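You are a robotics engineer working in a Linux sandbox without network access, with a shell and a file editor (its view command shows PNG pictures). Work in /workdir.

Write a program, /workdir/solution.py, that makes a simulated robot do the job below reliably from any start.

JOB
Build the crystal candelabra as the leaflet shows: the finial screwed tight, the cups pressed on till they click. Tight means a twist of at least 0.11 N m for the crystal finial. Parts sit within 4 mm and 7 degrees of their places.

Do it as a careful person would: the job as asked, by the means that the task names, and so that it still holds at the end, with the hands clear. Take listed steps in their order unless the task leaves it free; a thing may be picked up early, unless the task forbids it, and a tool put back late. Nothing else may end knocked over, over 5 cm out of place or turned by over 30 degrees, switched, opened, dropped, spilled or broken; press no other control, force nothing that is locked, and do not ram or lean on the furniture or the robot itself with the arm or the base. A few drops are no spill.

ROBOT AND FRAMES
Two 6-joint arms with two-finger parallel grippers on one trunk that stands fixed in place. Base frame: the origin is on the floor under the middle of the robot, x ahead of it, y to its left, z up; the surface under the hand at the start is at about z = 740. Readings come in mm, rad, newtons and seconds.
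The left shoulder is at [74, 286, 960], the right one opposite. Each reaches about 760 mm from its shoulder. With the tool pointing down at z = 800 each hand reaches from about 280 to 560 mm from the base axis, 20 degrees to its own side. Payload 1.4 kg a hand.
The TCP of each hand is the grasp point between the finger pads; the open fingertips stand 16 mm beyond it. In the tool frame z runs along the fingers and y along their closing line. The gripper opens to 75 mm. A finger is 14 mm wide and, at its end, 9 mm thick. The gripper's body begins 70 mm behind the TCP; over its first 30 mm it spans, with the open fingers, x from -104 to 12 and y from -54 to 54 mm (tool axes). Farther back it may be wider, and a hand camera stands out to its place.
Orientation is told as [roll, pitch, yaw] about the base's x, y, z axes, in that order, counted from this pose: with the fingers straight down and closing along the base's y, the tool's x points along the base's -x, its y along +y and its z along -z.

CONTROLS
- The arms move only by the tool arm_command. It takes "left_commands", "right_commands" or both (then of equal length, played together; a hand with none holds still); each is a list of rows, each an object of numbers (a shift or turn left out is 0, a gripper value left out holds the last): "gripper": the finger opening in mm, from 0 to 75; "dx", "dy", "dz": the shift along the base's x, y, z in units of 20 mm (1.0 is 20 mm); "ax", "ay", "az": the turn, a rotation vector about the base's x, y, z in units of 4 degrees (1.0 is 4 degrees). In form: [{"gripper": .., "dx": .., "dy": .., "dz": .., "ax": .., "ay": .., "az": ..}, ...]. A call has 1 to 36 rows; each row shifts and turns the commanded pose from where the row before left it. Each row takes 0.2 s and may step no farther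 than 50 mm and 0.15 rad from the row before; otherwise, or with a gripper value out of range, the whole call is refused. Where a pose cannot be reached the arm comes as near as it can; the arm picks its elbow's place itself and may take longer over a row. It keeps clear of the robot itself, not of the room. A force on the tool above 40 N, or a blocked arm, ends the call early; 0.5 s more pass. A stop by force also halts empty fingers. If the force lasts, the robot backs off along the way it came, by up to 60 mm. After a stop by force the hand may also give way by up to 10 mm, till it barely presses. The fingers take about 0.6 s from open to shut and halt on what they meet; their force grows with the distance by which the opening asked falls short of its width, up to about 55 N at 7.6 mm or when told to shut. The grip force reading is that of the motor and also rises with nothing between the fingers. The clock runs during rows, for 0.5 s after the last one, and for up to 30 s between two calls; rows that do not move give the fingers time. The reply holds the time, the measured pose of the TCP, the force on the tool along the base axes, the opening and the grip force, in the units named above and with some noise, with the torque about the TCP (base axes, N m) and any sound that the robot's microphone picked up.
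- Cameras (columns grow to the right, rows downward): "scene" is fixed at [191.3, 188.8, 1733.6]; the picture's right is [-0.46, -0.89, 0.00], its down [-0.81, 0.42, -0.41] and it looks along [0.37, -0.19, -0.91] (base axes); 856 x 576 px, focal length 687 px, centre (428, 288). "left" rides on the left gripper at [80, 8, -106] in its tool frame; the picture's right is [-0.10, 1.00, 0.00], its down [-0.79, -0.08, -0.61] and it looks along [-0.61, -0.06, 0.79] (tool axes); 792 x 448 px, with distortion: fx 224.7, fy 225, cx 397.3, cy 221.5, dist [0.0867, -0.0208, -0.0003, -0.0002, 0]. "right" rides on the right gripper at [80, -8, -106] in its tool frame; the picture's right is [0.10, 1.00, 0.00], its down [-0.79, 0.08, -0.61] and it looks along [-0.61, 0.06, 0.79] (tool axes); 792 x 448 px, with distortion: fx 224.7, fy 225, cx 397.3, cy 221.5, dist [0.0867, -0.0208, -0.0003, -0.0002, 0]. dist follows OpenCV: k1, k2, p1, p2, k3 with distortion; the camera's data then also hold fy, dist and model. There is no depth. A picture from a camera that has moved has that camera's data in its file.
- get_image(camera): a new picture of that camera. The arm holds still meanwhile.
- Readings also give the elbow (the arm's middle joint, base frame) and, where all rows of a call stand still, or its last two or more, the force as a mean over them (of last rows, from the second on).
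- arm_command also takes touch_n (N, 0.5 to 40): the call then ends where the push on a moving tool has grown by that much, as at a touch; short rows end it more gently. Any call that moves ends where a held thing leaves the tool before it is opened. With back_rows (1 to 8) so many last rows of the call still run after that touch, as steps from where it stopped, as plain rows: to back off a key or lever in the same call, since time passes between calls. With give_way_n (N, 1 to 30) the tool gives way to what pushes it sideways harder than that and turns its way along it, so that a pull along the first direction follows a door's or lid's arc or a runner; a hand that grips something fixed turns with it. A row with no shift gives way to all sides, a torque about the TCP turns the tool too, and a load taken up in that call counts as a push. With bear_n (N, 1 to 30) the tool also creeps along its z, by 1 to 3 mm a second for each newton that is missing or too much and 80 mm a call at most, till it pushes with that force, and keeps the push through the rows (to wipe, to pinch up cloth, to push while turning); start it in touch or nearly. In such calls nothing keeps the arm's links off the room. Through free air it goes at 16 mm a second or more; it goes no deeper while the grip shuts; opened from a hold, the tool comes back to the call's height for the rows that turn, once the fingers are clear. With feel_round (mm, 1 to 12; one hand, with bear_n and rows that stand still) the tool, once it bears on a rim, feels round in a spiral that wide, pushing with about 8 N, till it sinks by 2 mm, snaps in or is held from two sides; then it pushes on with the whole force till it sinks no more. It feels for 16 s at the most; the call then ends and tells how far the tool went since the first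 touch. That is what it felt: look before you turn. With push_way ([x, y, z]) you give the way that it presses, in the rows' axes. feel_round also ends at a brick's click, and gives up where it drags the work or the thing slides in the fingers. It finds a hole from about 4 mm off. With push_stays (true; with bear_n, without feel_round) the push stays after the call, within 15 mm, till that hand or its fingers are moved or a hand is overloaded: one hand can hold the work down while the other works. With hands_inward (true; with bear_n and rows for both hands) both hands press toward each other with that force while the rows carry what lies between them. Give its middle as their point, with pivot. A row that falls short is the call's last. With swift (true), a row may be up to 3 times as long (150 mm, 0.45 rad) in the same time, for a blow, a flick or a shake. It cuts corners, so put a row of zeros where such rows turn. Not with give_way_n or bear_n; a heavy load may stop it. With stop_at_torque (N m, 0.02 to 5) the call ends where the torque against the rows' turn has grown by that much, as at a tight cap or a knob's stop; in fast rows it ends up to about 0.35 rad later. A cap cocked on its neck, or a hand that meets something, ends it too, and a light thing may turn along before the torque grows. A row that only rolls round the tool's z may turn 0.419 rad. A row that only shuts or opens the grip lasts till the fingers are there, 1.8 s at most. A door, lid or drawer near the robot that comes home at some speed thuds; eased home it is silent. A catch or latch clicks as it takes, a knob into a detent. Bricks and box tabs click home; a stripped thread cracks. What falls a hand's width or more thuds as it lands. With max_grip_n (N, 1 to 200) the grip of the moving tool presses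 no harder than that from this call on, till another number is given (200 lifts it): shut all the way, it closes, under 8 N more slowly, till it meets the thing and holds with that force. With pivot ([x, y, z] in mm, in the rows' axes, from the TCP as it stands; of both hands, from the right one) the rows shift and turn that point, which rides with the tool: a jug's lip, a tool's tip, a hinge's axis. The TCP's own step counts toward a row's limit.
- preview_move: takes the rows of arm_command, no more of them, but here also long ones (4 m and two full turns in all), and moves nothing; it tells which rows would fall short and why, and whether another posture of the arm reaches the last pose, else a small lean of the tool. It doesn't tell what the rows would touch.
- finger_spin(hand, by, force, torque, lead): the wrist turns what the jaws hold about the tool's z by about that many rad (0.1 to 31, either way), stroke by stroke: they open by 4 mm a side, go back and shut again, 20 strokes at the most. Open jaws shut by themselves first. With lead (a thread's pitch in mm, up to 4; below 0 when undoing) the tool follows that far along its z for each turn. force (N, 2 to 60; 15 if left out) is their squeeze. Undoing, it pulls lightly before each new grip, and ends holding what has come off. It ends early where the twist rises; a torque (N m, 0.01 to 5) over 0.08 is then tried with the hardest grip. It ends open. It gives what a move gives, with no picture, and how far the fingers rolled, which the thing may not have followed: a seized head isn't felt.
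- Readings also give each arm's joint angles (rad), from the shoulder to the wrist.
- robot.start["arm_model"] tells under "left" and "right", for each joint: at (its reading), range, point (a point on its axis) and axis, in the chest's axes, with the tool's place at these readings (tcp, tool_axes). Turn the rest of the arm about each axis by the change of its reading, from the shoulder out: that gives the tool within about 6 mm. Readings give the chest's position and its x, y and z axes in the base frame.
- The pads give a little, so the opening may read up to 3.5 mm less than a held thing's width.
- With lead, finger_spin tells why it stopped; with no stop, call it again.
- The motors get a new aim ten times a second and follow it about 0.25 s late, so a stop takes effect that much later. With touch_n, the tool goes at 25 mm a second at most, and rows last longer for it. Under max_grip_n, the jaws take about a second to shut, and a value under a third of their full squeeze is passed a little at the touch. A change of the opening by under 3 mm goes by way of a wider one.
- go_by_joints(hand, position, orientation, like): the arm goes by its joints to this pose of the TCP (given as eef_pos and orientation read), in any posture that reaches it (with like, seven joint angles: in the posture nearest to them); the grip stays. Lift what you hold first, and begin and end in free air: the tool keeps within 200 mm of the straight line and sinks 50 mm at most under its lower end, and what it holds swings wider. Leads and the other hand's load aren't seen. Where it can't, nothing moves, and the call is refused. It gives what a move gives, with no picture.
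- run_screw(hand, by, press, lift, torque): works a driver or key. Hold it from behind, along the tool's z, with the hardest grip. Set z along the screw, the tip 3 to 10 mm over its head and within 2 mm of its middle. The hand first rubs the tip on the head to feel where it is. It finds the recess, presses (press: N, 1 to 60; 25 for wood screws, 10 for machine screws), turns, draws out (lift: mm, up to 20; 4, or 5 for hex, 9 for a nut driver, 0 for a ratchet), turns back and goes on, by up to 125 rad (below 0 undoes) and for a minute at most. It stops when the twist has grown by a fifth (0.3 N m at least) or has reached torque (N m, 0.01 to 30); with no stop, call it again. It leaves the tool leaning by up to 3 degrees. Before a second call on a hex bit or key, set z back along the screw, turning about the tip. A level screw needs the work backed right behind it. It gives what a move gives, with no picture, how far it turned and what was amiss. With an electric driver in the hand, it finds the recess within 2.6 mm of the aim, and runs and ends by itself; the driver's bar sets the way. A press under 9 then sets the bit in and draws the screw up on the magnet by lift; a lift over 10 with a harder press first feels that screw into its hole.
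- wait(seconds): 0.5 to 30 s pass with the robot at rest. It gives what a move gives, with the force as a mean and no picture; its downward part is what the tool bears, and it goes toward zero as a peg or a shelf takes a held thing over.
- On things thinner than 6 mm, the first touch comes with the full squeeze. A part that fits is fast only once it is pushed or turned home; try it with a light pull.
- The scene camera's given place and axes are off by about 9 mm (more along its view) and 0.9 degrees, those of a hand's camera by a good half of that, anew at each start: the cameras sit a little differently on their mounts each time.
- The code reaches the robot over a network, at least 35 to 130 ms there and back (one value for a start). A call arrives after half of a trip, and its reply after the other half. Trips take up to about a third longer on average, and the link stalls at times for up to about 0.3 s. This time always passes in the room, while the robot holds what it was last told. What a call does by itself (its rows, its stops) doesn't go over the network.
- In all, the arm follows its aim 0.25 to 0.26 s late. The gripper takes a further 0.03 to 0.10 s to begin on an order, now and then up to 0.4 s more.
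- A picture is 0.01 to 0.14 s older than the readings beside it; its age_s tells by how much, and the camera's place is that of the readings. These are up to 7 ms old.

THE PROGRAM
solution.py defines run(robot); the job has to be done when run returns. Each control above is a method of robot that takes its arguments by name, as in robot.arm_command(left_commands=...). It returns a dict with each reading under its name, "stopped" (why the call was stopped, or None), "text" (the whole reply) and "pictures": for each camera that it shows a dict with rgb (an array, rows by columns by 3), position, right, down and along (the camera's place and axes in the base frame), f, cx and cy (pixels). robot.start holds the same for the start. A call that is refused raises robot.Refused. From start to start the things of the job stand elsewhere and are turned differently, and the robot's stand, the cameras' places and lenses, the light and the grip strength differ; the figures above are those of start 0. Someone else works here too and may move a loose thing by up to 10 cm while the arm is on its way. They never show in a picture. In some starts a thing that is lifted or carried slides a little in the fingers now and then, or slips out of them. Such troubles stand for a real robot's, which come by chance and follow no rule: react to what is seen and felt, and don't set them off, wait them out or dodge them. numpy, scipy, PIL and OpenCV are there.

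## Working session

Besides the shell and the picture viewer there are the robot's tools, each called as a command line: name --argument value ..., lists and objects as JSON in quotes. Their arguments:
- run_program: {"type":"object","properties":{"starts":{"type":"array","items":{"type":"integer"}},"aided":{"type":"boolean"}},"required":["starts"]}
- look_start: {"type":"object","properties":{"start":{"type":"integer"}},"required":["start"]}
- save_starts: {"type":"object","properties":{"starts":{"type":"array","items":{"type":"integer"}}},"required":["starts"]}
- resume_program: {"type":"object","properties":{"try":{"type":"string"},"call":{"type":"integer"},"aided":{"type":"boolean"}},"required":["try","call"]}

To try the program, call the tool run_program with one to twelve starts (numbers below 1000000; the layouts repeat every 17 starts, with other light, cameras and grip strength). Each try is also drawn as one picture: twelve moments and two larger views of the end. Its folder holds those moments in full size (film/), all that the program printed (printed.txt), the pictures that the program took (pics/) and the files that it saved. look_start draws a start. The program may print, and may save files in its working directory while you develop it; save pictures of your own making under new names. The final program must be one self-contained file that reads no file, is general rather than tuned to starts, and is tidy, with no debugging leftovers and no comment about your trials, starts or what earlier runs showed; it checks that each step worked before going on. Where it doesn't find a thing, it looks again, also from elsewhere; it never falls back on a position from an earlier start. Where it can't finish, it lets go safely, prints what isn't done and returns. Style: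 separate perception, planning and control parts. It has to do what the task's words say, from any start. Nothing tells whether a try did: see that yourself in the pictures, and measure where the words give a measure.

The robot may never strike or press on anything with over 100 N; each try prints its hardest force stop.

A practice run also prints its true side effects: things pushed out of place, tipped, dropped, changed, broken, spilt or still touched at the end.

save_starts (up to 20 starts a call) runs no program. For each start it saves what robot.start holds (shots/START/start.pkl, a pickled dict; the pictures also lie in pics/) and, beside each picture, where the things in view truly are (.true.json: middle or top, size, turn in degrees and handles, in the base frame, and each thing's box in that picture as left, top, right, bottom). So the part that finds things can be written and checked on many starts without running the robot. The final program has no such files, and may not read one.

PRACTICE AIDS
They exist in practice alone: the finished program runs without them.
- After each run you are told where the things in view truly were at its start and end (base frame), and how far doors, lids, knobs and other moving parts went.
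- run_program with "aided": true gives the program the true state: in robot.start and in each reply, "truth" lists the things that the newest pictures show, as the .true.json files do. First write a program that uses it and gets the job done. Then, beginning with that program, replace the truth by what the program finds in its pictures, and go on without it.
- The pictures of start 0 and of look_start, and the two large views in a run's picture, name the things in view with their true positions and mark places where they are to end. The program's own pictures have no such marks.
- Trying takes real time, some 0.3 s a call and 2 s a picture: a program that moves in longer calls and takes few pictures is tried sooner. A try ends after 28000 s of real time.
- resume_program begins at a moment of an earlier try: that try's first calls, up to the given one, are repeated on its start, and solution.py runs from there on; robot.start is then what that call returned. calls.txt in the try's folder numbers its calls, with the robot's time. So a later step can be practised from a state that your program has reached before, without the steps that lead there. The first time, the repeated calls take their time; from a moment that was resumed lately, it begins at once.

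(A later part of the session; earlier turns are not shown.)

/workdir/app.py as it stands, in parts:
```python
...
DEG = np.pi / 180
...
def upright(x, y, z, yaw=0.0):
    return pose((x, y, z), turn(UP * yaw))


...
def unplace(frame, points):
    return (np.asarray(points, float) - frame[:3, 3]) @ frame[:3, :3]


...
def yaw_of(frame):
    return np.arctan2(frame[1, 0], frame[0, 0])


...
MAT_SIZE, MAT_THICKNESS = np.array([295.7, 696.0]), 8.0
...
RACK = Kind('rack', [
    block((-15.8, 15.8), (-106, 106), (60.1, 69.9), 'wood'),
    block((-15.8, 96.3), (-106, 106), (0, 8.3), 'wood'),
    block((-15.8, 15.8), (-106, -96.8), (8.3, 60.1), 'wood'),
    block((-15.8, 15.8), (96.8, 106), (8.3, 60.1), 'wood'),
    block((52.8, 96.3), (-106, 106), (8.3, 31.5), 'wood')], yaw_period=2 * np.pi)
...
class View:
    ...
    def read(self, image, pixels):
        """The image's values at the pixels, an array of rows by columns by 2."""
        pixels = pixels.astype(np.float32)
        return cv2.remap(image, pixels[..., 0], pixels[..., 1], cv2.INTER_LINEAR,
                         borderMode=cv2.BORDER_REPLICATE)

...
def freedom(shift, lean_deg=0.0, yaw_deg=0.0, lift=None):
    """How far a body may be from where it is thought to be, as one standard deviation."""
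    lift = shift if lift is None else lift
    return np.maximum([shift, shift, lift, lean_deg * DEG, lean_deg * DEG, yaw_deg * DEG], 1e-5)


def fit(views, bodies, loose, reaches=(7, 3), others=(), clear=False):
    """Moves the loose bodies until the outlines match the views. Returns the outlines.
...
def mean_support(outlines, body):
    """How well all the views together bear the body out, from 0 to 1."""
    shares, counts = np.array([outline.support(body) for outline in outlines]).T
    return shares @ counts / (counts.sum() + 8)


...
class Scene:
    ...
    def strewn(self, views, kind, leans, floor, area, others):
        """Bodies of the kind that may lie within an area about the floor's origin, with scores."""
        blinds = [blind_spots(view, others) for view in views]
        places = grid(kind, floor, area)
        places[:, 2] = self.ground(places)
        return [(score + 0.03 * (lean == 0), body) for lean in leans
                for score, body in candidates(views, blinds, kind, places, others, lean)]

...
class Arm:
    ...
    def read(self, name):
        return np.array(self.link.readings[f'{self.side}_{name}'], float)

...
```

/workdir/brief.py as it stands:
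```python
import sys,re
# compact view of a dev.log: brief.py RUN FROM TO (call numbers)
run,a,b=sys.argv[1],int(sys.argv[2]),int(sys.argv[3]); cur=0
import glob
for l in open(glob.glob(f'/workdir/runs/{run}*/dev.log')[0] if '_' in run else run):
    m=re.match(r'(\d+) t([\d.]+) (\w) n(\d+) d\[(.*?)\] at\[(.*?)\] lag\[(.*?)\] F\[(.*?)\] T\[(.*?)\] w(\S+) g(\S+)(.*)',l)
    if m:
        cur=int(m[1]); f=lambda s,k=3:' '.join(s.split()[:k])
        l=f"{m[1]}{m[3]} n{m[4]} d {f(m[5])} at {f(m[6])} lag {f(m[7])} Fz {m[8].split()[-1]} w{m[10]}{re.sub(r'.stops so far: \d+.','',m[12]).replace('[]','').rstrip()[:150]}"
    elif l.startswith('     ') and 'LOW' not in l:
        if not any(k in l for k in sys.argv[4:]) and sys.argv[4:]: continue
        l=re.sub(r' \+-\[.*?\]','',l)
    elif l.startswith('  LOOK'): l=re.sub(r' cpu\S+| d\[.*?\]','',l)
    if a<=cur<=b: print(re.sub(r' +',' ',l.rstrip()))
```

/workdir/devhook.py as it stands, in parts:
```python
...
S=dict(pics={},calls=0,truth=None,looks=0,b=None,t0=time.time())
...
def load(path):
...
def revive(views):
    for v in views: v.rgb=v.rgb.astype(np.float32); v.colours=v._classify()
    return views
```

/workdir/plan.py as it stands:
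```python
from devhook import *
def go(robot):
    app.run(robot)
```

```bash
cd /workdir && export OMP_NUM_THREADS=1 OPENBLAS_NUM_THREADS=1 && cat > t17.py <<'E'
import sys; from devhook import *
import devhook; devhook.LOG=open('/dev/null','w')
for f in sorted(glob.glob('runs/0[23][289]_*/looks/stock_?.pkl')+glob.glob('runs/0[23][289]_*/looks/stock_1?.pkl')):
    b,views,least,fallen,truth=load(f); S['b']=b; revive(views); sc=b.scene
    if sc.rack not in sc.missing: continue
    t=time.time()
    r=sorted(sc.strewn(views,RACK,[0],sc.mat.world,MAT_SIZE/2+40,sc.things),key=first,reverse=True)
    print(f[5:18],'%.1fs'%(time.time()-t),[(round(float(s),2),unplace(sc.mat.world,x.position).round()[:2].tolist(),round((yaw_of(x.world)-yaw_of(sc.mat.world))/DEG,1)) for s,x in r[:3]])
    body=r[0][1]; w=body.world
    for reaches,sl in (((24,12,6,3),freedom(10,0,8,lift=0)),((14,7,3),freedom(10,0,8,lift=0))):
        res=[]
        for yaw in (-8,-4,0,4,8):
            body.world=w@upright(0,0,0,yaw*DEG)
            s=mean_support(fit(views,[body],{body:sl},reaches,sc.things),body)
            res.append((round(float(s),2),round((yaw_of(body.world)-yaw_of(sc.mat.world))/DEG,1),*unplace(sc.mat.world,body.position).round()[:2].tolist()))
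        print('    ',reaches,res)
E
python3 t17.py
```

```text
028_start4/lo 7.4s [(0.4, [36.0, -228.0], np.float64(-3.2))]
     (24, 12, 6, 3) [(0.59, np.float64(-0.1), 40.0, -228.0), (0.59, np.float64(-0.1), 40.0, -228.0), (0.59, np.float64(-0.1), 40.0, -228.0), (0.59, np.float64(-0.1), 40.0, -228.0), (0.59, np.float64(-0.1), 40.0, -228.0)]
     (14, 7, 3) [(0.59, np.float64(-0.1), 40.0, -228.0), (0.59, np.float64(-0.1), 40.0, -228.0), (0.59, np.float64(-0.1), 40.0, -228.0), (0.59, np.float64(-0.1), 40.0, -228.0), (0.59, np.float64(-0.1), 40.0, -228.0)]
029_start4/lo 7.5s [(0.46, [39.0, -227.0], np.float64(-1.0))]
     (24, 12, 6, 3) [(0.59, np.float64(-0.1), 40.0, -228.0), (0.59, np.float64(-0.1), 40.0, -228.0), (0.59, np.float64(-0.1), 40.0, -228.0), (0.59, np.float64(-0.1), 40.0, -228.0), (0.59, np.float64(-0.1), 40.0, -228.0)]
     (14, 7, 3) [(0.59, np.float64(-0.1), 40.0, -228.0), (0.59, np.float64(-0.1), 40.0, -228.0), (0.59, np.float64(-0.1), 40.0, -228.0), (0.59, np.float64(-0.1), 40.0, -228.0), (0.59, np.float64(-0.1), 40.0, -228.0)]
032_start109/ 8.6s [(0.38, [35.0, -226.0], np.float64(-4.7))]
     (24, 12, 6, 3) [(0.6, np.float64(-0.1), 41.0, -227.0), (0.6, np.float64(-0.1), 41.0, -227.0), (0.6, np.float64(-0.1), 41.0, -227.0), (0.6, np.float64(-0.1), 41.0, -227.0), (0.6, np.float64(-0.1), 41.0, -227.0)]
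     (14, 7, 3) [(0.6, np.float64(-0.1), 41.0, -227.0), (0.6, np.float64(-0.1), 41.0, -227.0), (0.6, np.float64(-0.1), 41.0, -227.0), (0.61, np.float64(-0.1), 41.0, -227.0), (0.6, np.float64(-0.1), 41.0, -227.0)]
032_start112/ 7.4s [(0.54, [40.0, -227.0], np.float64(-0.1))]
     (24, 12, 6, 3) [(0.61, np.float64(-0.1), 40.0, -227.0), (0.61, np.float64(-0.1), 40.0, -227.0), (0.61, np.float64(-0.1), 40.0, -227.0), (0.61, np.float64(-0.1), 40.0, -227.0), (0.61, np.float64(-0.1), 40.0, -227.0)]
     (14, 7, 3) [(0.61, np.float64(-0.1), 40.0, -227.0), (0.61, np.float64(-0.1), 40.0, -227.0), (0.61, np.float64(-0.1), 40.0, -227.0), (0.61, np.float64(-0.1), 40.0, -227.0), (0.61, np.float64(-0.1), 40.0, -227.0)]
032_start113/ 8.1s [(0.51, [41.0, -227.0], np.float64(-0.1))]
     (24, 12, 6, 3) [(0.61, np.float64(-0.1), 41.0, -227.0), (0.61, np.float64(-0.1), 41.0, -227.0), (0.61, np.float64(-0.1), 41.0, -227.0), (0.61, np.float64(-0.1), 41.0, -227.0), (0.61, np.float64(-0.1), 41.0, -227.0)]
     (14, 7, 3) [(0.61, np.float64(-0.1), 41.0, -227.0), (0.61, np.float64(-0.1), 41.0, -227.0), (0.61, np.float64(-0.1), 41.0, -227.0), (0.61, np.float64(-0.1), 41.0, -227.0), (0.61, np.float64(-0.1), 41.0, -227.0)]
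032_start114/ 7.9s [(0.4, [39.0, -226.0], np.float64(-3.3))]
     (24, 12, 6, 3) [(0.58, np.float64(-0.1), 41.0, -227.0), (0.58, np.float64(-0.1), 41.0, -227.0), (0.58, np.float64(-0.1), 41.0, -227.0), (0.58, np.float64(-0.1), 41.0, -227.0), (0.58, np.float64(-0.1), 41.0, -227.0)]
     (14, 7, 3) [(0.58, np.float64(-0.1), 41.0, -227.0), (0.58, np.float64(-0.1), 41.0, -227.0), (0.58, np.float64(-0.1), 41.0, -227.0), (0.58, np.float64(-0.1), 41.0, -227.0), (0.58, np.float64(-0.1), 41.0, -227.0)]
032_start115/ 7.6s [(0.53, [41.0, -227.0], np.float64(-0.1))]
     (24, 12, 6, 3) [(0.59, np.float64(-0.1), 41.0, -227.0), (0.59, np.float64(-0.1), 41.0, -227.0), (0.59, np.float64(-0.1), 41.0, -227.0), (0.59, np.float64(-0.1), 41.0, -227.0), (0.59, np.float64(-0.1), 41.0, -227.0)]
     (14, 7, 3) [(0.59, np.float64(-0.1), 41.0, -227.0), (0.59, np.float64(-0.1), 41.0, -227.0), (0.59, np.float64(-0.1), 41.0, -227.0), (0.59, np.float64(-0.1), 41.0, -227.0), (0.59, np.float64(-0.1), 41.0, -227.0)]
032_start116/ 7.7s [(0.38, [37.0, -227.0], np.float64(-3.0))]
     (24, 12, 6, 3) [(0.58, np.float64(-0.2), 41.0, -227.0), (0.58, np.float64(-0.2), 41.0, -227.0), (0.58, np.float64(-0.2), 41.0, -227.0), (0.58, np.float64(-0.2), 41.0, -227.0), (0.58, np.float64(-0.2), 41.0, -227.0)]
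     (14, 7, 3) [(0.58, np.float64(-0.2), 41.0, -227.0), (0.58, np.float64(-0.2), 41.0, -227.0), (0.58, np.float64(-0.2), 41.0, -227.0), (0.58, np.float64(-0.2), 41.0, -227.0), (0.58, np.float64(-0.2), 41.0, -227.0)]
032_start119/ 7.4s [(0.34, [32.0, -225.0], np.float64(-7.8))]
     (24, 12, 6, 3) [(0.58, np.float64(-0.1), 41.0, -227.0), (0.58, np.float64(-0.1), 41.0, -227.0), (0.58, np.float64(-0.1), 41.0, -227.0), (0.58, np.float64(-0.1), 41.0, -227.0), (0.58, np.float64(-0.1), 41.0, -227.0)]
     (14, 7, 3) [(0.3, np.float64(-7.7), 33.0, -225.0), (0.58, np.float64(-0.1), 41.0, -227.0), (0.58, np.float64(-0.1), 41.0, -227.0), (0.58, np.float64(-0.1), 41.0, -227.0), (0.58, np.float64(-0.1), 41.0, -227.0)]
032_start121/ 7.3s [(0.4, [38.0, -228.0], np.float64(-2.0)), (0.24, [23.0, -187.0], np.float64(-20.4))]
     (24, 12, 6, 3) [(0.6, np.float64(-0.2), 41.0, -228.0), (0.6, np.float64(-0.2), 41.0, -228.0), (0.6, np.float64(-0.2), 41.0, -228.0), (0.6, np.float64(-0.2), 41.0, -228.0), (0.6, np.float64(-0.2), 41.0, -228.0)]
     (14, 7, 3) [(0.6, np.float64(-0.2), 41.0, -228.0), (0.6, np.float64(-0.2), 41.0, -228.0), (0.6, np.float64(-0.2), 41.0, -228.0), (0.6, np.float64(-0.2), 41.0, -228.0), (0.6, np.float64(-0.2), 41.0, -228.0)]
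```

```bash
cd /workdir && n=$(grep -n "## twist" runs/032_start112/dev.log | head -1 | cut -d: -f1) && sed -n "$((n-22)),$((n+30))p" runs/032_start112/dev.log | cut -c1-330
```

```text
202 t417.3 r n1 d[0. 0. 0. 0. 0. 0.] at[489.2 -19.7 948.4] lag[-4.4  1.3  1.  -0.1  1.3  2.8] F[-7.7, -1.3, 0.4] T[0.23, -0.11, -0.06] w27.8 g21.6 {'max_grip_n': 25}  
203 t422.5 r n18 d[ -11.    15.3    4.3    8.3    1.2 -119.6] at[484.1 -10.5 951.6] lag[ 1.5 -4.8 -0.1 -0.   0.6  2.3] F[-2.0, -3.1, 0.2] T[0.15, -0.08, 0.04] w27.8 g21.5 {'stop_at_torque': 0.13}  
204 t423.5 r n1 d[0. 0. 0. 0. 0. 0.] at[484.4  -6.7 952.3] lag[ 1.8 -1.   0.6  0.2 -0.   2.6] F[-1.6, -1.2, -0.7] T[-0.01, -0.02, 0.0] w44.0 g0.1   
205 t428.0 r n19 d[ 11.  -15.3  -4.3  -8.   -1.4 119.6] at[494.9 -20.3 948.8] lag[ 1.3  0.7  1.4 -0.1 -0.3  2.5] F[-3.7, -1.2, -1.6] T[-0.02, 0.0, -0.01] w44.0 g0.1   
206 t429.5 r n1 d[0. 0. 0. 0. 0. 0.] at[490.1 -21.  946.6] lag[-3.5  0.  -0.8 -0.4  1.3  2.8] F[-4.1, -0.7, 0.6] T[0.11, -0.24, -0.02] w29.5 g22.0 {'max_grip_n': 25}  
207 t435.5 r n18 d[ -11.    15.3    4.3    8.3    1.2 -119.6] at[483.7 -10.3 950.1] lag[ 1.1 -4.6 -1.6  0.5  0.6  2.3] F[-1.1, -3.7, -1.4] T[0.25, -0.2, 0.05] w29.4 g22.1 {'stop_at_torque': 0.13}  
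208 t436.5 r n1 d[0. 0. 0. 0. 0. 0.] at[483.6  -7.9 951.5] lag[ 1.  -2.2 -0.2  0.1  0.1  2.4] F[-0.7, -2.1, -0.4] T[-0.02, 0.05, 0.02] w43.3 g0.1   
209 t441.0 r n19 d[ 11.  -15.3  -4.3  -8.   -1.4 119.6] at[495.6 -20.8 948.7] lag[ 2.   0.2  1.3 -0.2 -0.1  2.6] F[-6.3, -1.5, -2.6] T[-0.05, -0.02, -0.04] w43.3 g0.2   
210 t442.8 r n1 d[0. 0. 0. 0. 0. 0.] at[490.1 -21.3 948.5] lag[-3.5 -0.3  1.1 -0.3  1.2  2.9] F[-3.7, -0.6, 0.5] T[0.11, -0.2, -0.01] w29.6 g21.7 {'max_grip_n': 25}  
211 t449.1 r n18 d[ -11.    15.3    4.3    8.3    1.2 -119.6] at[483.3 -10.3 951.6] lag[ 0.7 -4.6 -0.1  0.3  0.6  2.5] F[-0.3, -1.5, -0.8] T[0.17, 0.1, 0.02] w29.6 g20.4 {'stop_at_torque': 0.13}  
212 t450.1 r n1 d[0. 0. 0. 0. 0. 0.] at[484.5  -8.1 952.5] lag[ 1.9 -2.4  0.8 -0.   0.2  2.6] F[-1.1, -1.4, -0.2] T[0.05, 0.04, -0.01] w43.5 g0.0   
213 t454.9 r n19 d[ 11.  -15.3  -4.3  -8.   -1.4 119.6] at[495.1 -19.6 948.5] lag[ 1.5  1.4  1.1 -0.3 -0.3  2.7] F[-7.3, -2.9, -2.4] T[0.01, 0.01, 0.01] w43.5 g0.1   
214 t456.4 r n1 d[0. 0. 0. 0. 0. 0.] at[490.6 -21.5 948.1] lag[-3.  -0.5  0.7 -0.3  1.3  2.7] F[0.8, -0.3, 1.4] T[-0.08, 0.18, -0.02] w28.1 g21.9 {'max_grip_n': 25}  
215 t462.0 r n18 d[ -10.2   14.2    4.3    8.4    1.2 -119.7] at[483.4 -10.  951. ] lag[-0.  -3.1 -0.7  0.2  0.9  2.7] F[-3.3, -6.7, -2.0] T[0.28, 0.05, 0.07] w27.8 g20.7 {'stop_at_torque': 0.13}  
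216 t462.9 r n1 d[0. 0. 0. 0. 0. 0.] at[485.   -9.1 951.8] lag[ 1.6 -2.2  0.1  0.4  0.5  2.5] F[-1.0, -0.5, -1.2] T[-0.01, 0.0, 0.05] w43.7 g0.0   
217 t467.4 r n19 d[ 10.6 -14.8  -4.3  -8.   -1.4 119.7] at[496.  -20.4 949.3] lag[ 2.   1.2  1.9 -0.5 -0.2  2.5] F[-5.0, -1.1, -1.6] T[0.0, -0.04, -0.02] w43.7 g0.0   
218 t469.1 r n1 d[0. 0. 0. 0. 0. 0.] at[490.4 -20.7 949. ] lag[-3.6  0.9  1.6 -0.3  1.1  3.1] F[5.6, 2.1, 3.2] T[-0.14, 0.17, -0.04] w29.3 g22.6 {'max_grip_n': 25}  
219 t475.3 r n18 d[ -11.4   15.9    4.3    8.4    1.2 -119.5] at[478.8  -5.7 952.9] lag[-3.8  0.   1.2  0.2  1.3 15.1] F[1.0, 2.5, 1.9] T[0.04, -0.01, -0.13] w29.3 g22.9 {'stop_at_torque': 0.13} stopped in row 17 (right hand): the torque grew by the amount asked; the commanded pose is now the measured one ['stopped in row 17 (ri
  LOOK 29 cpu1.7 l q0.69/663 d[ 3.5 -6.2 -3.1  0.2 -0.1 -0.1]
     LOW foot@483,-28:0.40/63
     foot 0.45/63 moved[-4.9  0.2  0.   0.2 -0.1  0. ] +-[0.3 0.8 0.  0.2 0.2 0. ] at[483.2 -28.3 752.3] lean0.2 [([484.0, -13.0, 838.0], -102.0, 0)]
     crown 0.73/260 moved[ -0.6   1.5  -2.2  -0.7   0.5 -11. ] +-[0.2 0.3 0.2 0.2 0.2 0.2] at[483.1 -27.7 874.5] lean0.6 err[ 0.2  2.1 -2. ] true[484.0, -14.0, 894.0] tilt0 yaw-100.0
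## twist -8.92517262861438
221 t478.0 r n1 d[0. 0. 0. 0. 0. 0.] at[478.2  -6.2 951. ] lag[-0.6 -0.5 -1.9 -0.3 -0.   0.2] F[1.3, 0.6, 0.0] T[-0.03, -0.03, -0.05] w43.1 g0.0   
222 t481.9 r n16 d[  9.4 -15.7  -5.6  -7.7  -3.  104.5] at[487.2 -19.9 947.8] lag[-1.   1.5  0.5 -0.2 -0.4  0.9] F[-2.2, -0.7, -1.7] T[0.01, -0.04, -0.01] w43.1 g0.1   
223 t483.8 r n1 d[0. 0. 0. 0. 0. 0.] at[484.4 -20.1 947.2] lag[-3.8  1.3 -0.1 -0.2  0.5  1.2] F[-3.3, -2.3, -0.1] T[0.21, -0.28, -0.02] w27.4 g34.8 {'max_grip_n': 40}  
224 t485.4 r n4 d[ -0.5   0.8   0.   -0.    0.  -12. ] at[482.3 -18.9 948.2] lag[-5.4  1.7  0.9  0.6  0.3  3.1] F[0.5, 0.3, 2.2] T[0.02, -0.3, 0.25] w27.3 g34.1   
  LOOK 30 cpu0.9 l q0.69/677 d[-0.6 -0.2  0.2  0.  -0.   0. ]
     LOW foot@482,-28:0.41/63
     foot 0.47/63 moved[-1.1 -0.1 -0.  -0.   0.  -0. ] +-[0.3 0.7 0.  0.2 0.1 0. ] at[482.2 -28.3 752.3] lean0.2 [([484.0, -13.0, 838.0], -102.0, 0)]
     crown 0.72/260 moved[ 0.3  0.5 -0.   0.2 -0.1 -0.5] +-[0.2 0.3 0.2 0.2 0.2 0.2] at[482.3 -27.2 874.5] lean0.4 err[-0.6  1.5 -3.1] true[485.0, -13.0, 895.0] tilt0 yaw-101.0
## twist -9.387951939904724
226 t487.2 r n1 d[-0.1  0.3  0.   0.   0.  -3.5] at[482.4 -17.3 948.8] lag[-5.2  3.   1.5  0.8  0.3  3.3] F[2.7, 0.0, 3.6] T[-0.02, 0.05, 0.36] w27.3 g34.3   
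  LOOK 31 cpu1.1 l q0.69/678 d[-0.3 -0.4  0.2  0.  -0.1  0. ]
     LOW foot@482,-27:0.43/63
     foot 0.48/63 moved[-0.4  0.9 -0.  -0.2  0.   0. ] +-[0.3 0.7 0.  0.2 0.1 0. ] at[481.7 -27.4 752.3] lean0.1 [([484.0, -10.0, 838.0], -105.0, 0)]
     crown 0.72/265 moved[ 0.1  0.2  0.   0.1 -0.  -2.7] +-[0.2 0.3 0.2 0.2 0.2 0.2] at[482.1 -25.6 874.5] lean0.4 err[-0.5  2.9 -2. ] true[485.0, -11.0, 894.0] tilt0 yaw-103.0
## twist -12.124987694447105
228 t491.2 r n11 d[ -0.4   2.8   0.    0.    0.  -40. ] at[482.1  -5.2 951.2] lag[-5.1 12.3  3.9  1.7  0.4  4.7] F[-0.8, 0.3, 1.8] T[0.11, 0.0, 0.38] w27.3 g33.6   
  LOOK 32 cpu1.6 l q0.67/761 d[-0.4 -1.  -0.1  0.  -0.1  0. ]
     LOW foot@486,-22:0.43/64 bead@486,-22:0.37/25 finial@486,-22:0.32/25
     foot 0.49/64 moved[ 4.3  5.   0.  -0.1 -0.   0. ] +-[0.3 0.7 0.  0.2 0.1 0. ] at[486.  -22.4 752.3] lean0.1 [([490.0, -2.0, 838.0], -137.0, 0)]
     crown 0.73/344 moved[  1.3   0.9  -0.8  -0.1  -0.2 -32.3] +-[0.2 0.3 0.2 0.2 0.2 0.2] at[487.5 -19.5 873.8] lean0.3 err[ 1.7  2.8 -2.8] true[490.0, -2.0, 894.0] tilt0 yaw-136.0
## twist -44.45582659751776
230 t495.7 r n11 d[  2.8   2.4   0.    0.    0.  -40. ] at[484.4   2.6 951.1] lag[-5.6 17.6  3.8  3.   0.9  4.4] F[-2.8, -0.3, -0.5] T[-0.03, -0.01, 0.16] w27.4 g34.9   
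  LOOK 33 cpu2.0 l q0.68/744 d[-0.5  0.  -0.  -0.  -0.1  0. ]
     LOW foot@490,-20:0.41/63 bead@490,-20:0.36/25 bead@490,-20:0.20/19 finial@489,-19:0.30/19
     foot 0.46/63 moved[ 4.2  2.4  0.  -0.1 -0.2  0. ] +-[0.3 0.6 0.  0.2 0.1 0. ] at[490.2 -20.  752.3] lean0.4 [([496.0, -1.0, 838.0], -175.0, 0)]
     crown 0.73/316 moved[  1.    0.3   0.1  -0.   -0.3 -37.3] +-[0.2 0.3 0.2 0.2 0.2 0.1] at[492.3 -16.6 873.9] lean0.3 err[ 3.5  4.2 -2.7] true[495.0, -2.0, 894.0] tilt0 yaw-173.0
## twist -81.78525145907673
232 t499.1 r n3 d[ 0.5  0.4  0.   0.   0.  -8.2] at[488.7   3.9 950.8] lag[-1.8 18.5  3.5  3.5  0.2  3.6] F[-1.4, -1.0, 0.0] T[-0.06, 0.26, 0.11] w27.4 g34.6   
  LOOK 34 cpu2.4 l q0.68/691 d[-0.1  0.2 -0.1 -0.  -0.  -0. ]
     LOW foot@495,-20:0.41/63 bead@494,-19:0.37/25
```

```bash
cd /workdir && ls runs/032_start112 runs/032_start112/film | grep -v state_ ; cat runs/032_start112/printed.txt | cut -c1-200 | head; ls runs/032_start112/film | wc -l
```

```text
runs/032_start112:
calls.txt
dev.log
film
film.png
looks
pics
printed.txt
replies.pkl
solution.py

runs/032_start112/film:
00_0s.png
01_62s.png
02_95s.png
03_125s.png
04_188s.png
05_268s.png
06_377s.png
07_530s.png
08_733s.png
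09_858s.png
10_1007s.png
11_1137s.png
A step did not work: the right hand stopped: stopped in row 4 (right hand): the arm was blocked; the commanded pose is now the measured one.
The candelabra is built.
checkpoint end call 640 t 1137.4 real 2271
12
```

View /workdir/runs/032_start112/film.png

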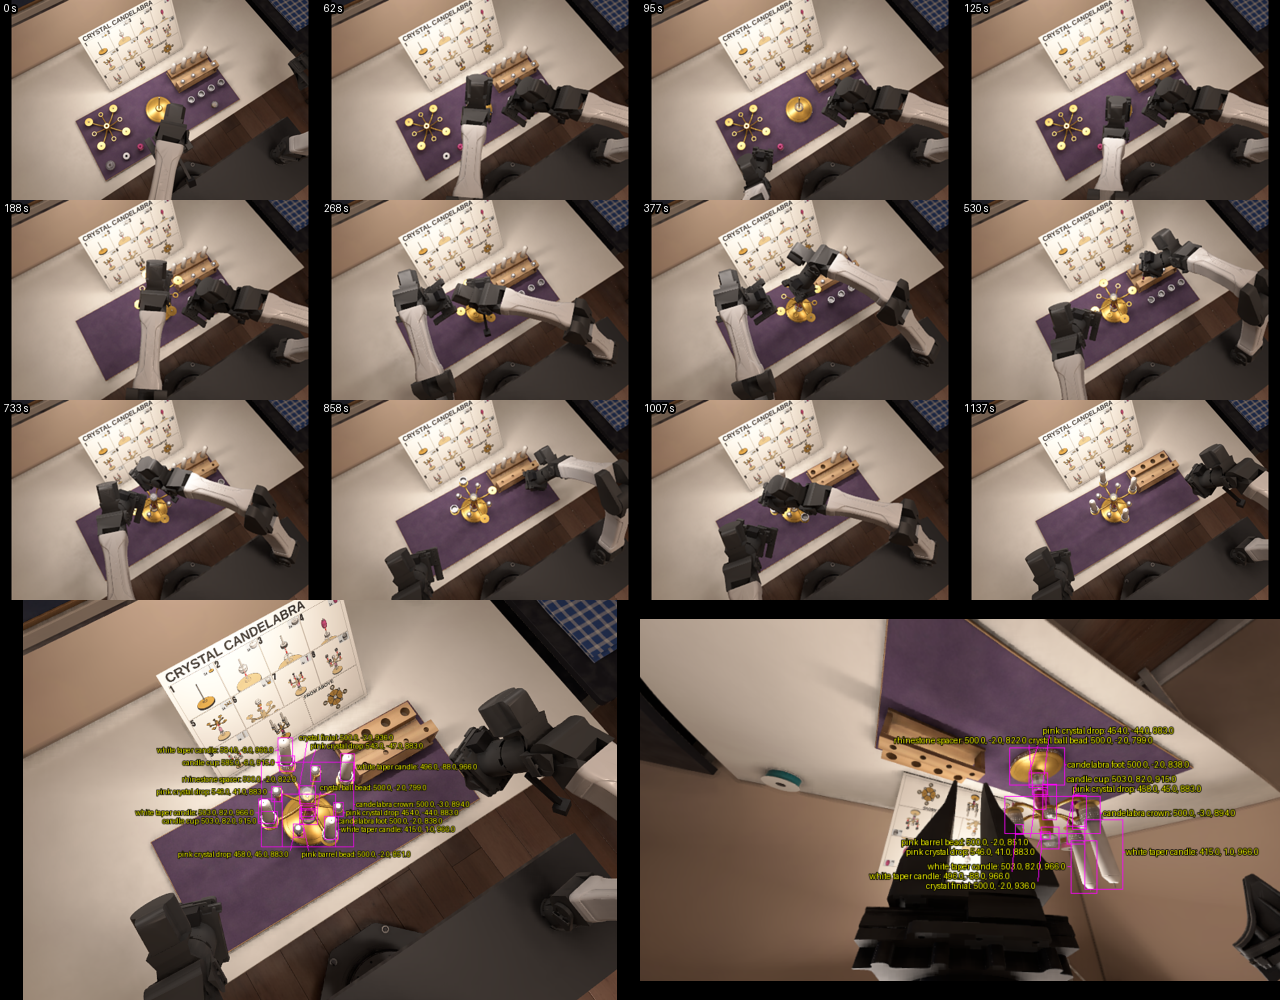

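```bash
cd /workdir && for s in 116 114; do grep -n "snap" runs/032_start$s/dev.log | cut -c1-60 | head -4; done; python3 - <<'E'
import re,subprocess
for s in (116,):
    L=open(f'/workdir/runs/032_start{s}/dev.log').read().split('\n')
    k=[int(l.split()[0]) for l in L if 'snap' in l and l[0].isdigit()]
    print(subprocess.run(['python3','brief.py',f'032_start{s}',str(k[0]-8),str(k[0]+5),'cup'],capture_output=True,text=True).stdout)
E
cat runs/032_start115/printed.txt | cut -c1-160; grep -n "does not click\|blocked" runs/032_*/dev.log | cut -c1-110
```

```text
573:395 t746.0 r n2 d[ 0.1 -0.2 -3.  -0.1  0.3 -0. ] at[579.
617:423 t795.3 r n2 d[-1.5 -1.3 -5.4 -0.5  0.6  0. ] at[493.
666:455 t843.3 r n3 d[ -8.5  -4.6 -14.   -1.5   2.8  -0.1] a
710:485 t887.3 r n3 d[ -7.4  -6.6 -13.5  -2.1   2.3  -0. ] a
617:401 t755.2 r n3 d[ -9.3  -5.3 -20.9  -2.    3.5   0. ] a
662:429 t803.0 r n2 d[-0.3 -0.7 -3.5 -0.3  0.3 -0. ] at[492.
709:458 t845.4 r n2 d[ 1.   0.7 -2.2 -0.1  0.2  0. ] at[491.
759:490 t892.6 r n2 d[ 2.  -0.9 -2.7 -0.2  0.2 -0.2] at[407.
387r n20 d 124.1 143. 151. at 581.8 -5.3 958. lag 1.2 0.1 -1.7 Fz -2.1 w27.8
follow rack [ 530.8 -234. 747.5] False [ 530.8 -234. 747.5]
 LOOK 59 l q0.71/884 r q0.73/696
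 LOW rack@531,-234:0.34/57
 candle cup 0.79/16 0.79/106 moved[ 0.2 0.1 0.3 0.4 -0.7 0. ] at[585.7 -12.1 921.7] lean1.0 err[ 0.2 -1.1 -0.7] true[583.0, -10.0, 939.0] tilt2 yaw152.0
390r n2 d -3.4 1. -10.1 at 578.5 -5.1 947.8 lag 1.3 -0.8 -1.8 Fz -2.5 w27.8
follow rack [ 530.8 -234. 747.5] False [ 530.8 -234. 747.5]
 LOOK 60 l q0.71/888 r q0.72/801
 LOW rack@531,-234:0.35/58
 candle cup 0.81/16 0.78/105 moved[ 0.1 0. -0.2 -0. -0.1 -0. ] at[581.8 -13.8 912.3] lean0.9 err[-0.1 -1.4 -1.1] true[580.0, -11.0, 930.0] tilt0 yaw153.0
## enter
393r n2 d 0. 2.3 -3. at 579.4 -3.2 948.5 lag 2.2 -1.2 1.9 Fz 0.1 w27.8
394r n2 d -1.3 -0.4 -4.8 at 578.9 -2.9 941.8 lag 3. -0.5 -0. Fz -1.5 w27.8
395r n2 d 0.1 -0.2 -3. at 579.5 -2.9 934.9 lag 3.6 -0.3 -3.9 Fz -2.0 w27.8 ['heard: snap']
## entered [ 0.3 0.6 -4.6]
396r n3 d -8.6 -5.1 -20.1 at 578.6 -2.9 933.1 lag 11.3 4.9 14.3 Fz -0.3 w27.8
397r n3 d -9.4 -5.6 -19.2 at 578.7 -2.8 932.8 lag 20.8 10.6 33.2 Fz 4.2 w27.8
398r n4 d 18.1 10.8 39.3 at 579.1 -2.8 934.1 lag 3.2 -0.2 -4.7 Fz -3.6 w27.8
399r n1 d 0. 0. 0. at 579.1 -3.1 941.5 lag 3.2 -0.5 2.7 Fz -0.6 w41.2
400r n6 d -20.8 -16. 40.9 at 557.4 -16.6 974.5 lag 2.2 2. -5.3 Fz 0.2 w41.2
follow rack [ 530.8 -234. 747.5] False [ 530.8 -234. 747.5]
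 LOOK 61 l q0.70/921 r q0.75/733
 LOW rack@531,-234:0.33/58
 candle cup 0.60/61 0.65/99 moved[-0.4 -0.2 0.2 0.1 -0. 0. ] at[582. -12.8 898.2] lean0.2 err[-0.2 -1.5 -0.2] true[580.0, -10.0, 915.0] tilt0 yaw153.0
## cup r t35 c402 753s in3

A step did not work: the right hand stopped: stopped in row 4 (right hand): the arm was blocked; the commanded pose is now the measured one.
A step did not work: the cup does not click.
A step did not work: the cup does not click.
The candelabra is built.
checkpoint end call 710 t 1202.6 real 2492
runs/032_start112/dev.log:560:399 t757.5 r n4 d[-14.7  -8.2 -20.4  -2.3   4.1   0.1] at[578.8  -1.1 935.9] lag
runs/032_start112/dev.log:561:## A step did not work: the right hand stopped: stopped in row 4 (right hand): t
runs/032_start115/dev.log:559:404 t737.7 r n4 d[-14.6  -8.2 -19.2  -2.2   3.9  -0. ] at[579.3  -9.4 921.1] lag
runs/032_start115/dev.log:560:## A step did not work: the right hand stopped: stopped in row 4 (right hand): t
runs/032_start115/dev.log:594:## A step did not work: the cup does not click.
runs/032_start115/dev.log:634:## A step did not work: the cup does not click.
```

```bash
cd /workdir && python3 brief.py 032_start115 392 446 cup | grep -v "LOW\|follow"; echo; python3 brief.py 032_start114 394 405 cup | grep -v "LOW\|follow"
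```

```text
392r n2 d -0.1 0.2 0. at 578.9 -9.7 926.6 lag -5.8 -2.3 16.5 Fz 3.9 w27.5
393r n2 d 1.4 0. -0. at 579.7 -9.7 926.1 lag -6.4 -2.3 16. Fz 2.8 w27.5
394r n2 d 0.6 0.6 -0. at 580.1 -9.5 926.3 lag -6.6 -2.7 16.3 Fz 3.6 w27.5
395r n2 d -1.3 2.7 -0. at 579.5 -7.5 926.3 lag -5.9 -3.4 16.3 Fz 3.5 w27.5
396r n2 d -2.8 0.7 2.1 at 579.1 -7.2 926.3 lag -3.5 -3.8 14.1 Fz 3.7 w27.5
397r n2 d -2.1 0.3 1.1 at 578.6 -6.6 926.6 lag -1.9 -3.5 13.3 Fz 4.3 w27.5
398r n2 d -2.1 -0.9 0. at 578.3 -6.6 926.4 lag -0.1 -2.6 13.1 Fz 2.7 w27.5
399r n2 d -1.1 -3.7 0. at 578.4 -7.8 925.9 lag 1.1 -0.1 12.6 Fz 2.5 w27.5
400r n2 d -0.7 -3.9 0. at 578.5 -10.3 922.5 lag 1.8 1.3 9.2 Fz -0.4 w27.5
## entered [-0.4 -0.4 -3.9]
401r n4 d -11.6 -6.5 -23.7 at 578.4 -10.2 920.1 lag 13.4 7.9 30.5 Fz 4.7 w27.5
402r n4 d -12.8 -7.2 -22.3 at 577.7 -10.1 918.5 lag 25.4 15.1 51.1 Fz 6.8 w27.5
403r n4 d -13.7 -7.7 -20.9 at 577.4 -10.1 917.8 lag 38.8 22.8 71.3 Fz 10.5 w27.5
404r n4 d -14.6 -8.2 -19.2 at 579.3 -9.4 921.1 lag 55.3 31.7 93.8 Fz 2.2 w27.5 stopped in row 4 (right hand): the arm was blocked; the commanded pose is now the measured one [, 'stopped in row 4 (right hand): the arm was blocke
## A step did not work: the right hand stopped: stopped in row 4 (right hand): the arm was blocked; the commanded pose is now the measured one.
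405l n0 d 0. 0. 0. at 489.2 108.1 982.1 lag 1.9 0.9 -0.6 Fz 0.0 w74.9 {'seconds': 0.5}
405r n0 d 0. 0. 0. at 579.1 -9.4 921. lag 55.1 31.7 93.7 Fz 1.5 w27.5 {'seconds': 0.5}
406r n6 d -0.7 -0.3 31.1 at 574.3 -13.3 939.9 lag -4.3 -3.6 -12.3 Fz -0.3 w27.5
407r n9 d 0.9 -3.8 -7.6 at 575.2 -14. 939.9 lag -4.3 -0.4 -4.7 Fz -1.7 w27.5
 LOOK 62 l q0.71/861 r q0.71/906
 candle cup 0.65/31 0.73/100 moved[ 0.3 1.2 -1. 1.2 2.1 0. ] at[576.1 -8.5 916.9] lean2.9 err[ 0.8 -0.5 -1.3] true[575.0, -9.0, 934.0] tilt6 yaw171.0
410r n5 d 0.5 5. -0.2 at 576.1 -12.3 935. lag -3.9 -3.8 -9.4 Fz 0.1 w27.5
411r n2 d 4.3 4.6 -2.8 at 579.1 -6.7 938.3 lag -5.1 -2.8 -3.3 Fz -1.8 w27.5
412r n2 d -0.2 -3.3 -4.9 at 580.7 -9. 935.1 lag -3.4 -1.8 -1.7 Fz 0.2 w27.5
 LOOK 63 l q0.72/861 r q0.71/922
 candle cup 0.66/30 0.74/101 moved[-0.2 -0.3 0.1 0.1 0.2 0. ] at[582.8 -4.5 912.2] lean0.9 err[ 0.5 0. -0.9] true[581.0, -5.0, 929.0] tilt8 yaw171.0
## enter
415r n2 d -1.4 -0.5 -4.2 at 579.8 -9.9 930.7 lag -2.9 -2.2 -1.9 Fz 1.2 w27.5
416r n2 d 0.2 2.6 1.9 at 580. -8.4 929.8 lag -2.9 -3.3 -4.6 Fz -0.6 w27.5
417r n2 d -1.2 1.2 2.9 at 579.3 -8. 929.8 lag -2.4 -4.1 -7.6 Fz -0.4 w27.5
418r n2 d -0.2 0.6 -0. at 579.1 -7.6 929.8 lag -2.4 -4.2 -7.6 Fz -0.1 w27.5
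419r n2 d 0.8 0.5 -3.2 at 579. -7.1 929.9 lag -3.3 -4.2 -4.2 Fz 0.8 w27.5
420r n2 d 1.5 -2. -2.4 at 579.3 -7.6 929.6 lag -4.5 -2.7 -2.1 Fz 0.6 w27.5
421r n2 d 0.8 -1.4 -2.8 at 580.1 -8.6 929.6 lag -4.5 -2.3 0.7 Fz 1.3 w27.5
422r n2 d 0. -0.6 -3. at 580. -8.5 929.4 lag -4.7 -1.7 3.5 Fz 1.5 w27.5
423r n2 d 0. -0.4 -3. at 580.3 -9. 929.1 lag -4.4 -1.7 6.2 Fz 1.0 w27.5
424r n2 d -0.1 -0.2 -3. at 580.6 -8.8 928.6 lag -4. -1.3 8.6 Fz 2.3 w27.5
425r n2 d -1.5 -0.8 2.4 at 579.1 -10.1 922.3 lag -4. -1.8 -0.1 Fz -0.1 w27.5
## entered [-1.1 -1. -5.8]
426r n4 d -9.4 -6.3 -21.7 at 579.4 -10.2 920.9 lag 5.7 4.4 20.2 Fz 4.3 w27.5
427r n4 d -10.3 -6.7 -20.7 at 579.3 -10.9 919.6 lag 15.9 10.4 39.6 Fz 5.4 w27.5
428r n3 d -11.2 -7.1 -19.5 at 578.8 -10.3 918.7 lag 26.6 18.1 58.2 Fz 9.4 w27.5
429r n3 d -11.9 -7.6 -18.2 at 578. -10.5 917.2 lag 37.7 25.5 75. Fz 13.4 w27.5
430r n7 d 42.8 27.7 80.2 at 579.4 -9.4 923.2 lag -3.7 -1.1 0.8 Fz 1.6 w27.5
## A step did not work: the cup does not click.
431l n0 d 0. 0. 0. at 489.2 108.2 982.1 lag 1.9 1. -0.6 Fz -0.9 w74.9 {'seconds': 0.5}
431r n0 d 0. 0. 0. at 579.4 -9.5 922.8 lag -3.7 -1.2 0.4 Fz 0.4 w27.5 {'seconds': 0.5}
432r n5 d -5.1 -1. 23.3 at 575.5 -11.3 938.4 lag -2.5 -2.1 -7.3 Fz -2.0 w27.5
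433l n7 d -33. -37.9 3.2 at 457.4 69.8 984.7 lag 3.1 0.6 -1.2 Fz 0.6 w74.9
434r n5 d 1.5 -2.1 -0. at 575.8 -11.8 941.3 lag -3.7 -0.5 -4.4 Fz -0.8 w27.5
 LOOK 64 l q0.75/949 r q0.71/970
 candle cup 0.68/27 0.73/100 moved[-0.1 0.2 -0. 0.3 -0.3 0. ] at[576.9 -5.8 917.9] lean1.1 err[ 0.6 0.3 -1.3] true[575.0, -7.0, 935.0] tilt7 yaw-176.0
437r n1 d 2.5 -0.6 -6.6 at 577.3 -13.3 936.1 lag -4.7 -1.4 -3. Fz 0.2 w27.5
438r n2 d 2.5 5.3 -0.2 at 581.1 -9.3 931.1 lag -3.4 -2.7 -7.8 Fz 1.0 w27.5
439r n2 d -1.9 0.5 6.3 at 579.4 -10.4 934. lag -3.2 -4.3 -11.1 Fz 1.0 w27.5
 LOOK 65 l q0.76/940 r q0.71/980
 candle cup 0.70/27 0.70/100 moved[-0. 0.2 -0.2 -0.2 0. -0. ] at[581.4 -5.3 909.7] lean1.2 err[-0. 0.7 -1.5] true[580.0, -7.0, 927.0] tilt7 yaw-176.0
## enter
442r n2 d 1.6 1.4 -5.3 at 579.7 -8.7 932.5 lag -4.4 -4. -7.3 Fz -0.3 w27.5
443r n2 d 0.3 -0. -3. at 580.3 -8.2 932.5 lag -4.1 -3.5 -4.4 Fz -0.7 w27.5
444r n2 d -0.5 -2.8 -5.4 at 581.1 -9.6 929.6 lag -2.8 -2.1 -1.8 Fz 0.5 w27.5
445r n2 d 0. -1.7 -3.7 at 580.5 -10.8 927.6 lag -3.4 -1.6 -0.2 Fz -1.3 w27.5
446r n2 d 1.7 0.9 -0.6 at 580.7 -10.5 927.5 lag -5. -2.2 0.3 Fz 0.7 w27.5

394r n2 d -0.5 -0.8 0.8 at 577.9 -2. 941.4 lag -2.3 1.9 -7. Fz 0.0 w28.0
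395r n2 d 0.6 0.5 5. at 577.5 -1.8 946.3 lag -3.3 1.6 -7.1 Fz 1.1 w28.0
396r n2 d 0.8 0.5 -0.8 at 577.7 -1.5 946.7 lag -3.9 1.4 -5.9 Fz -1.0 w28.0
397r n2 d 0.5 0.3 -4.6 at 578.7 -1.2 942.4 lag -3.4 1.3 -5.6 Fz 1.1 w28.0
398r n2 d -1.4 -0.7 -5.5 at 578. -1.6 940.8 lag -2.6 1.7 -1.7 Fz 0.4 w28.0
399r n2 d 1.2 0.8 -1.4 at 578. -1.4 940.1 lag -3.8 1.1 -1. Fz -0.3 w28.0
400r n2 d 0.4 0.3 -3. at 578.4 -1.2 938.1 lag -3.8 1.1 0. Fz -0.8 w28.0
## entered [-0.1 -0.1 -4. ]
401r n3 d -9.3 -5.3 -20.9 at 578.3 -1.8 934.4 lag 5.4 5.8 17.3 Fz 5.7 w28.0 ['heard: snap']
402r n3 d -10.1 -5.8 -19.6 at 578.1 -1.4 932.7 lag 15.3 11.9 35.2 Fz 4.0 w28.0
403r n4 d 19.5 11.1 40.6 at 578.7 -2.3 935. lag -3.5 -0. -3.1 Fz -0.8 w28.0
404r n1 d 0. 0. 0. at 578.2 -1.4 935.2 lag -4. 0.9 -2.9 Fz 0.3 w41.0
405r n5 d -28.4 -14.8 34.7 at 552.7 -15.8 966.1 lag -1.2 1.3 -6.6 Fz -1.6 w41.0
 LOOK 65 l q0.70/911 r q0.71/775
 candle cup 0.57/59 0.60/104 moved[-0.4 -0.2 -0.2 0. 0.2 0. ] at[581. -11.7 896.5] lean0.3 err[-0.1 -0.5 -0.9] true[578.0, -10.0, 915.0] tilt0 yaw153.0
## cup r t36 c407 760s in11
```

```bash
cd /workdir && grep -ho "heard: [a-z ,]*" runs/0*/dev.log | sort | uniq -c; for s in 119 116; do n=$(grep -n "## twist" runs/032_start$s/dev.log | head -1 | cut -d: -f1); m=$(grep -n "## twist" runs/032_start$s/dev.log | tail -1 | cut -d: -f1); sed -n "$((n-5)),$((m+3))p" runs/032_start$s/dev.log | grep -v "LOOK\|LOW\|follow\|crown" | sed -E 's/ moved\[.*lean[0-9.]+//; s/ at\[[^]]*\]//' | cut -c1-170; echo; done
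```

```text
     59 heard: snap
     18 heard: thud
269 t608.5 r n1 d[0. 0. 0. 0. 0. 0.] lag[ 0.2 -2.8  5.4  0.1  1.   4.6] F[-1.8, -0.9, 0.1] T[0.03, -0.07, 0.01] w29.6 g21.3 {'max_grip_n': 25}  
270 t614.5 r n19 d[  -5.4    5.6    1.5    0.5   -1.5 -119.9] lag[ 2.5 -3.6  5.2  0.9  1.3 33.1] F[1.8, 1.8, 1.8] T[0.09, 0.02, -0.09] w29.6 g21.8 {'stop_at_torque': 0.13
     foot 0.53/60 [([496.0, -5.0, 838.0], -90.0, 0)]
## twist 1.953774897637133
272 t617.7 r n1 d[0. 0. 0. 0. 0. 0.] lag[-0.2 -0.1 -0.3 -0.2  0.1  0.4] F[0.5, 1.0, -0.2] T[-0.02, 0.03, -0.06] w43.3 g0.0   
273 t621.2 r n14 d[ 3.  -2.7 -7.  -0.1  0.5 86.9] lag[-2.2  1.3  0.2 -0.3 -0.2  1. ] F[-5.9, -2.4, -2.1] T[-0.04, -0.04, -0.02] w43.3 g0.0   
274 t623.1 r n1 d[0. 0. 0. 0. 0. 0.] lag[ 0.4  1.3 -0.5 -0.2 -0.4  1. ] F[-0.7, -0.2, 0.2] T[0.04, -0.15, -0.05] w29.3 g32.7 {'max_grip_n': 40}  
275 t624.6 r n4 d[ -0.5  -0.    0.   -0.    0.  -12. ] lag[ 0.6  2.8 -0.2  0.5 -0.7  2.9] F[3.0, 0.9, 1.5] T[-0.03, -0.21, 0.16] w29.3 g33.4   
     foot 0.53/60 [([496.0, -5.0, 838.0], -90.0, 0)]
## twist 1.8868814243564933
277 t627.9 r n1 d[-0.1  0.1  0.  -0.   0.  -3.5] lag[ 0.6  3.  -0.1  0.5 -0.7  2.8] F[5.8, 1.3, 2.3] T[-0.06, 0.03, 0.41] w29.3 g32.9   
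     foot 0.53/60 [([496.0, -5.0, 838.0], -90.0, 0)]
## twist 1.604809890580435
279 t629.8 r n1 d[-0.   0.1  0.   0.   0.  -3.5] lag[ 0.7  3.1 -0.3  0.5 -0.7  3.1] F[3.2, 0.8, 0.7] T[-0.04, -0.15, 0.29] w29.3 g33.2   
     foot 0.53/60 [([496.0, -5.0, 838.0], -90.0, 0)]
## twist 1.489318269896419
281 t631.7 r n1 d[-0.   0.1  0.  -0.   0.  -3.5] lag[ 0.5  3.  -0.5  0.3 -0.7  3.4] F[2.0, 1.5, 1.1] T[-0.01, -0.11, 0.34] w29.3 g33.4   
     foot 0.53/60 [([496.0, -5.0, 838.0], -90.0, 0)]
## twist 1.37766839974211
283 t633.6 r n1 d[ 0.   0.1  0.  -0.   0.  -3.5] lag[-0.   3.  -0.2  0.1 -0.8  3.5] F[4.4, 2.4, 0.1] T[-0.02, -0.05, 0.46] w29.2 g33.3   
     foot 0.54/60 [([496.0, -5.0, 838.0], -91.0, 0)]
## twist 0.28721564073470546
285 t635.8 r n1 d[-0.   0.2  0.   0.   0.  -3.5] lag[ 0.3  3.1 -0.5  0.5 -0.9  3.7] F[1.0, -0.1, 1.0] T[0.01, 0.02, 0.49] w29.2 g33.8   
     foot 0.56/60 [([496.0, -5.0, 838.0], -92.0, 0)]
## twist -0.20861379635817925
287 t637.9 r n1 d[ 0.   0.1  0.  -0.   0.  -3.5] lag[ 0.9  2.8 -0.5  0.2 -1.   3.6] F[1.2, 1.2, 1.7] T[-0.06, -0.14, 0.32] w29.2 g33.4   
     foot 0.55/60 [([496.0, -5.0, 838.0], -92.0, 0)]
## twist -0.3587931765228948
289 t640.1 r n1 d[ 0.   0.1  0.   0.  -0.  -3.5] lag[ 1.3  3.1 -0.5  0.3 -0.8  3.1] F[2.9, 1.5, 1.4] T[-0.1, -0.15, 0.26] w29.5 g33.0   
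     foot 0.55/60 [([496.0, -5.0, 838.0], -92.0, 0)]
## twist -0.42854223378820905
291 t642.5 r n1 d[ 0.   0.1  0.   0.   0.  -3.5] lag[ 1.1  2.4 -0.1  0.3 -0.5  3. ] F[4.8, 1.6, 2.2] T[-0.06, 0.0, 0.3] w29.2 g31.6   
     foot 0.55/60 [([496.0, -5.0, 838.0], -92.0, 0)]
## twist -0.5590743027658647
293 t645.2 r n1 d[0. 0. 0. 0. 0. 0.] lag[ 0.5  1.9 -1.6  0.1 -0.1  1.5] F[0.5, 0.7, -0.4] T[-0.02, 0.02, 0.02] w41.3 g0.0   
294 t646.9 r n5 d[-17.4 -24.9  34.2  -0.1   0.4   1.5] lag[-0.4  1.9 -4.4 -0.4  0.3  1. ] F[1.8, 0.1, 1.5] T[0.02, 0.04, 0.01] w41.3 g0.0   

237 t481.6 r n1 d[0. 0. 0. 0. 0. 0.] lag[ 2.4  2.1 -3.3  0.2  0.   0.3] F[-2.2, -0.8, 0.7] T[0.04, -0.21, -0.02] w28.9 g21.2 {'max_grip_n': 25}  
238 t486.6 r n18 d[  -3.2    8.4   -1.8    3.4    4.9 -119.7] lag[ 2.3 -1.3 -0.2  0.3 -0.8 40.1] F[0.8, 0.5, 0.8] T[0.04, -0.02, -0.03] w28.9 g21.1 {'stop_at_torque': 0.1
     foot 0.60/59 [([496.0, -5.0, 838.0], -90.0, 0)]
## twist 1.621270221190443
240 t489.6 r n1 d[0. 0. 0. 0. 0. 0.] lag[ 0.   0.1 -0.1 -0.1  0.   0.3] F[0.5, 0.6, 0.2] T[0.02, 0.01, -0.03] w44.1 g0.0   
241 t492.9 r n13 d[ 1.2 -6.4  2.  -2.3 -4.2 79.8] lag[-1.3  1.3  1.  -0.1 -0.5  0.7] F[-5.9, -2.8, -1.8] T[-0.01, 0.0, -0.06] w44.1 g0.0   
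242 t494.6 r n1 d[0. 0. 0. 0. 0. 0.] lag[ 1.6  2.6  1.8  0.3 -1.2  0.9] F[2.2, 0.3, 2.1] T[-0.13, 0.05, -0.01] w29.6 g32.5 {'max_grip_n': 40}  
243 t496.0 r n4 d[ -0.1  -0.2   0.   -0.   -0.  -12. ] lag[ 0.6  3.7  2.5  0.8 -0.8  2. ] F[2.8, 1.2, 2.6] T[-0.19, 0.0, 0.15] w29.6 g32.8   
     foot 0.60/57 [([496.0, -5.0, 838.0], -90.0, 0)]
## twist 1.545074423746558
245 t499.2 r n1 d[-0.  -0.   0.   0.  -0.  -3.5] lag[ 0.5  3.7  2.5  0.8 -0.7  2.4] F[1.9, 1.0, 2.2] T[-0.08, -0.04, 0.14] w29.6 g32.6   
     foot 0.58/57 [([496.0, -5.0, 838.0], -90.0, 0)]
## twist 1.4052542753047415
247 t501.1 r n1 d[-0.  -0.   0.  -0.   0.  -3.5] lag[ 0.1  3.3  3.   1.  -0.8  2.3] F[3.8, 1.0, 2.1] T[-0.08, 0.19, 0.26] w29.6 g32.8   
     foot 0.61/57 [([496.0, -6.0, 838.0], -91.0, 0)]
## twist 0.4151419934840459
249 t502.9 r n1 d[-0.1  0.   0.  -0.  -0.  -3.5] lag[-0.2  2.8  3.   1.2 -0.8  2.6] F[2.5, 0.6, 2.5] T[-0.04, 0.1, 0.23] w29.6 g32.7   
     foot 0.59/57 [([496.0, -6.0, 838.0], -92.0, 0)]
## twist -0.25330621170321327
251 t504.6 r n1 d[-0.1  0.1  0.  -0.   0.  -3.5] lag[-0.5  2.7  3.1  1.1 -0.8  2.7] F[3.1, 0.5, 3.7] T[-0.06, 0.2, 0.36] w29.6 g32.8   
     foot 0.58/57 [([495.0, -7.0, 838.0], -93.0, 0)]
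## twist -0.8046572980183536
253 t506.6 r n1 d[-0.1  0.1  0.   0.  -0.  -3.5] lag[-1.   2.6  3.3  0.9 -0.6  3.1] F[3.4, 0.9, 2.0] T[-0.01, 0.15, 0.33] w29.6 g32.9   
     foot 0.58/57 [([495.0, -7.0, 838.0], -93.0, 0)]
## twist -1.5674886352870743
255 t509.0 r n1 d[0. 0. 0. 0. 0. 0.] lag[ 0.4  0.2  2.1  0.2 -0.3  1.3] F[0.8, -0.3, 0.3] T[0.04, 0.06, 0.06] w41.3 g0.0   
256 t510.8 r n6 d[-13.9 -28.8  37.4   0.    0.    1.3] lag[-0.5  1.5 -5.7 -0.7  0.3  0.8] F[-1.1, 0.5, -0.8] T[-0.02, -0.01, -0.04] w41.3 g0.0   
```

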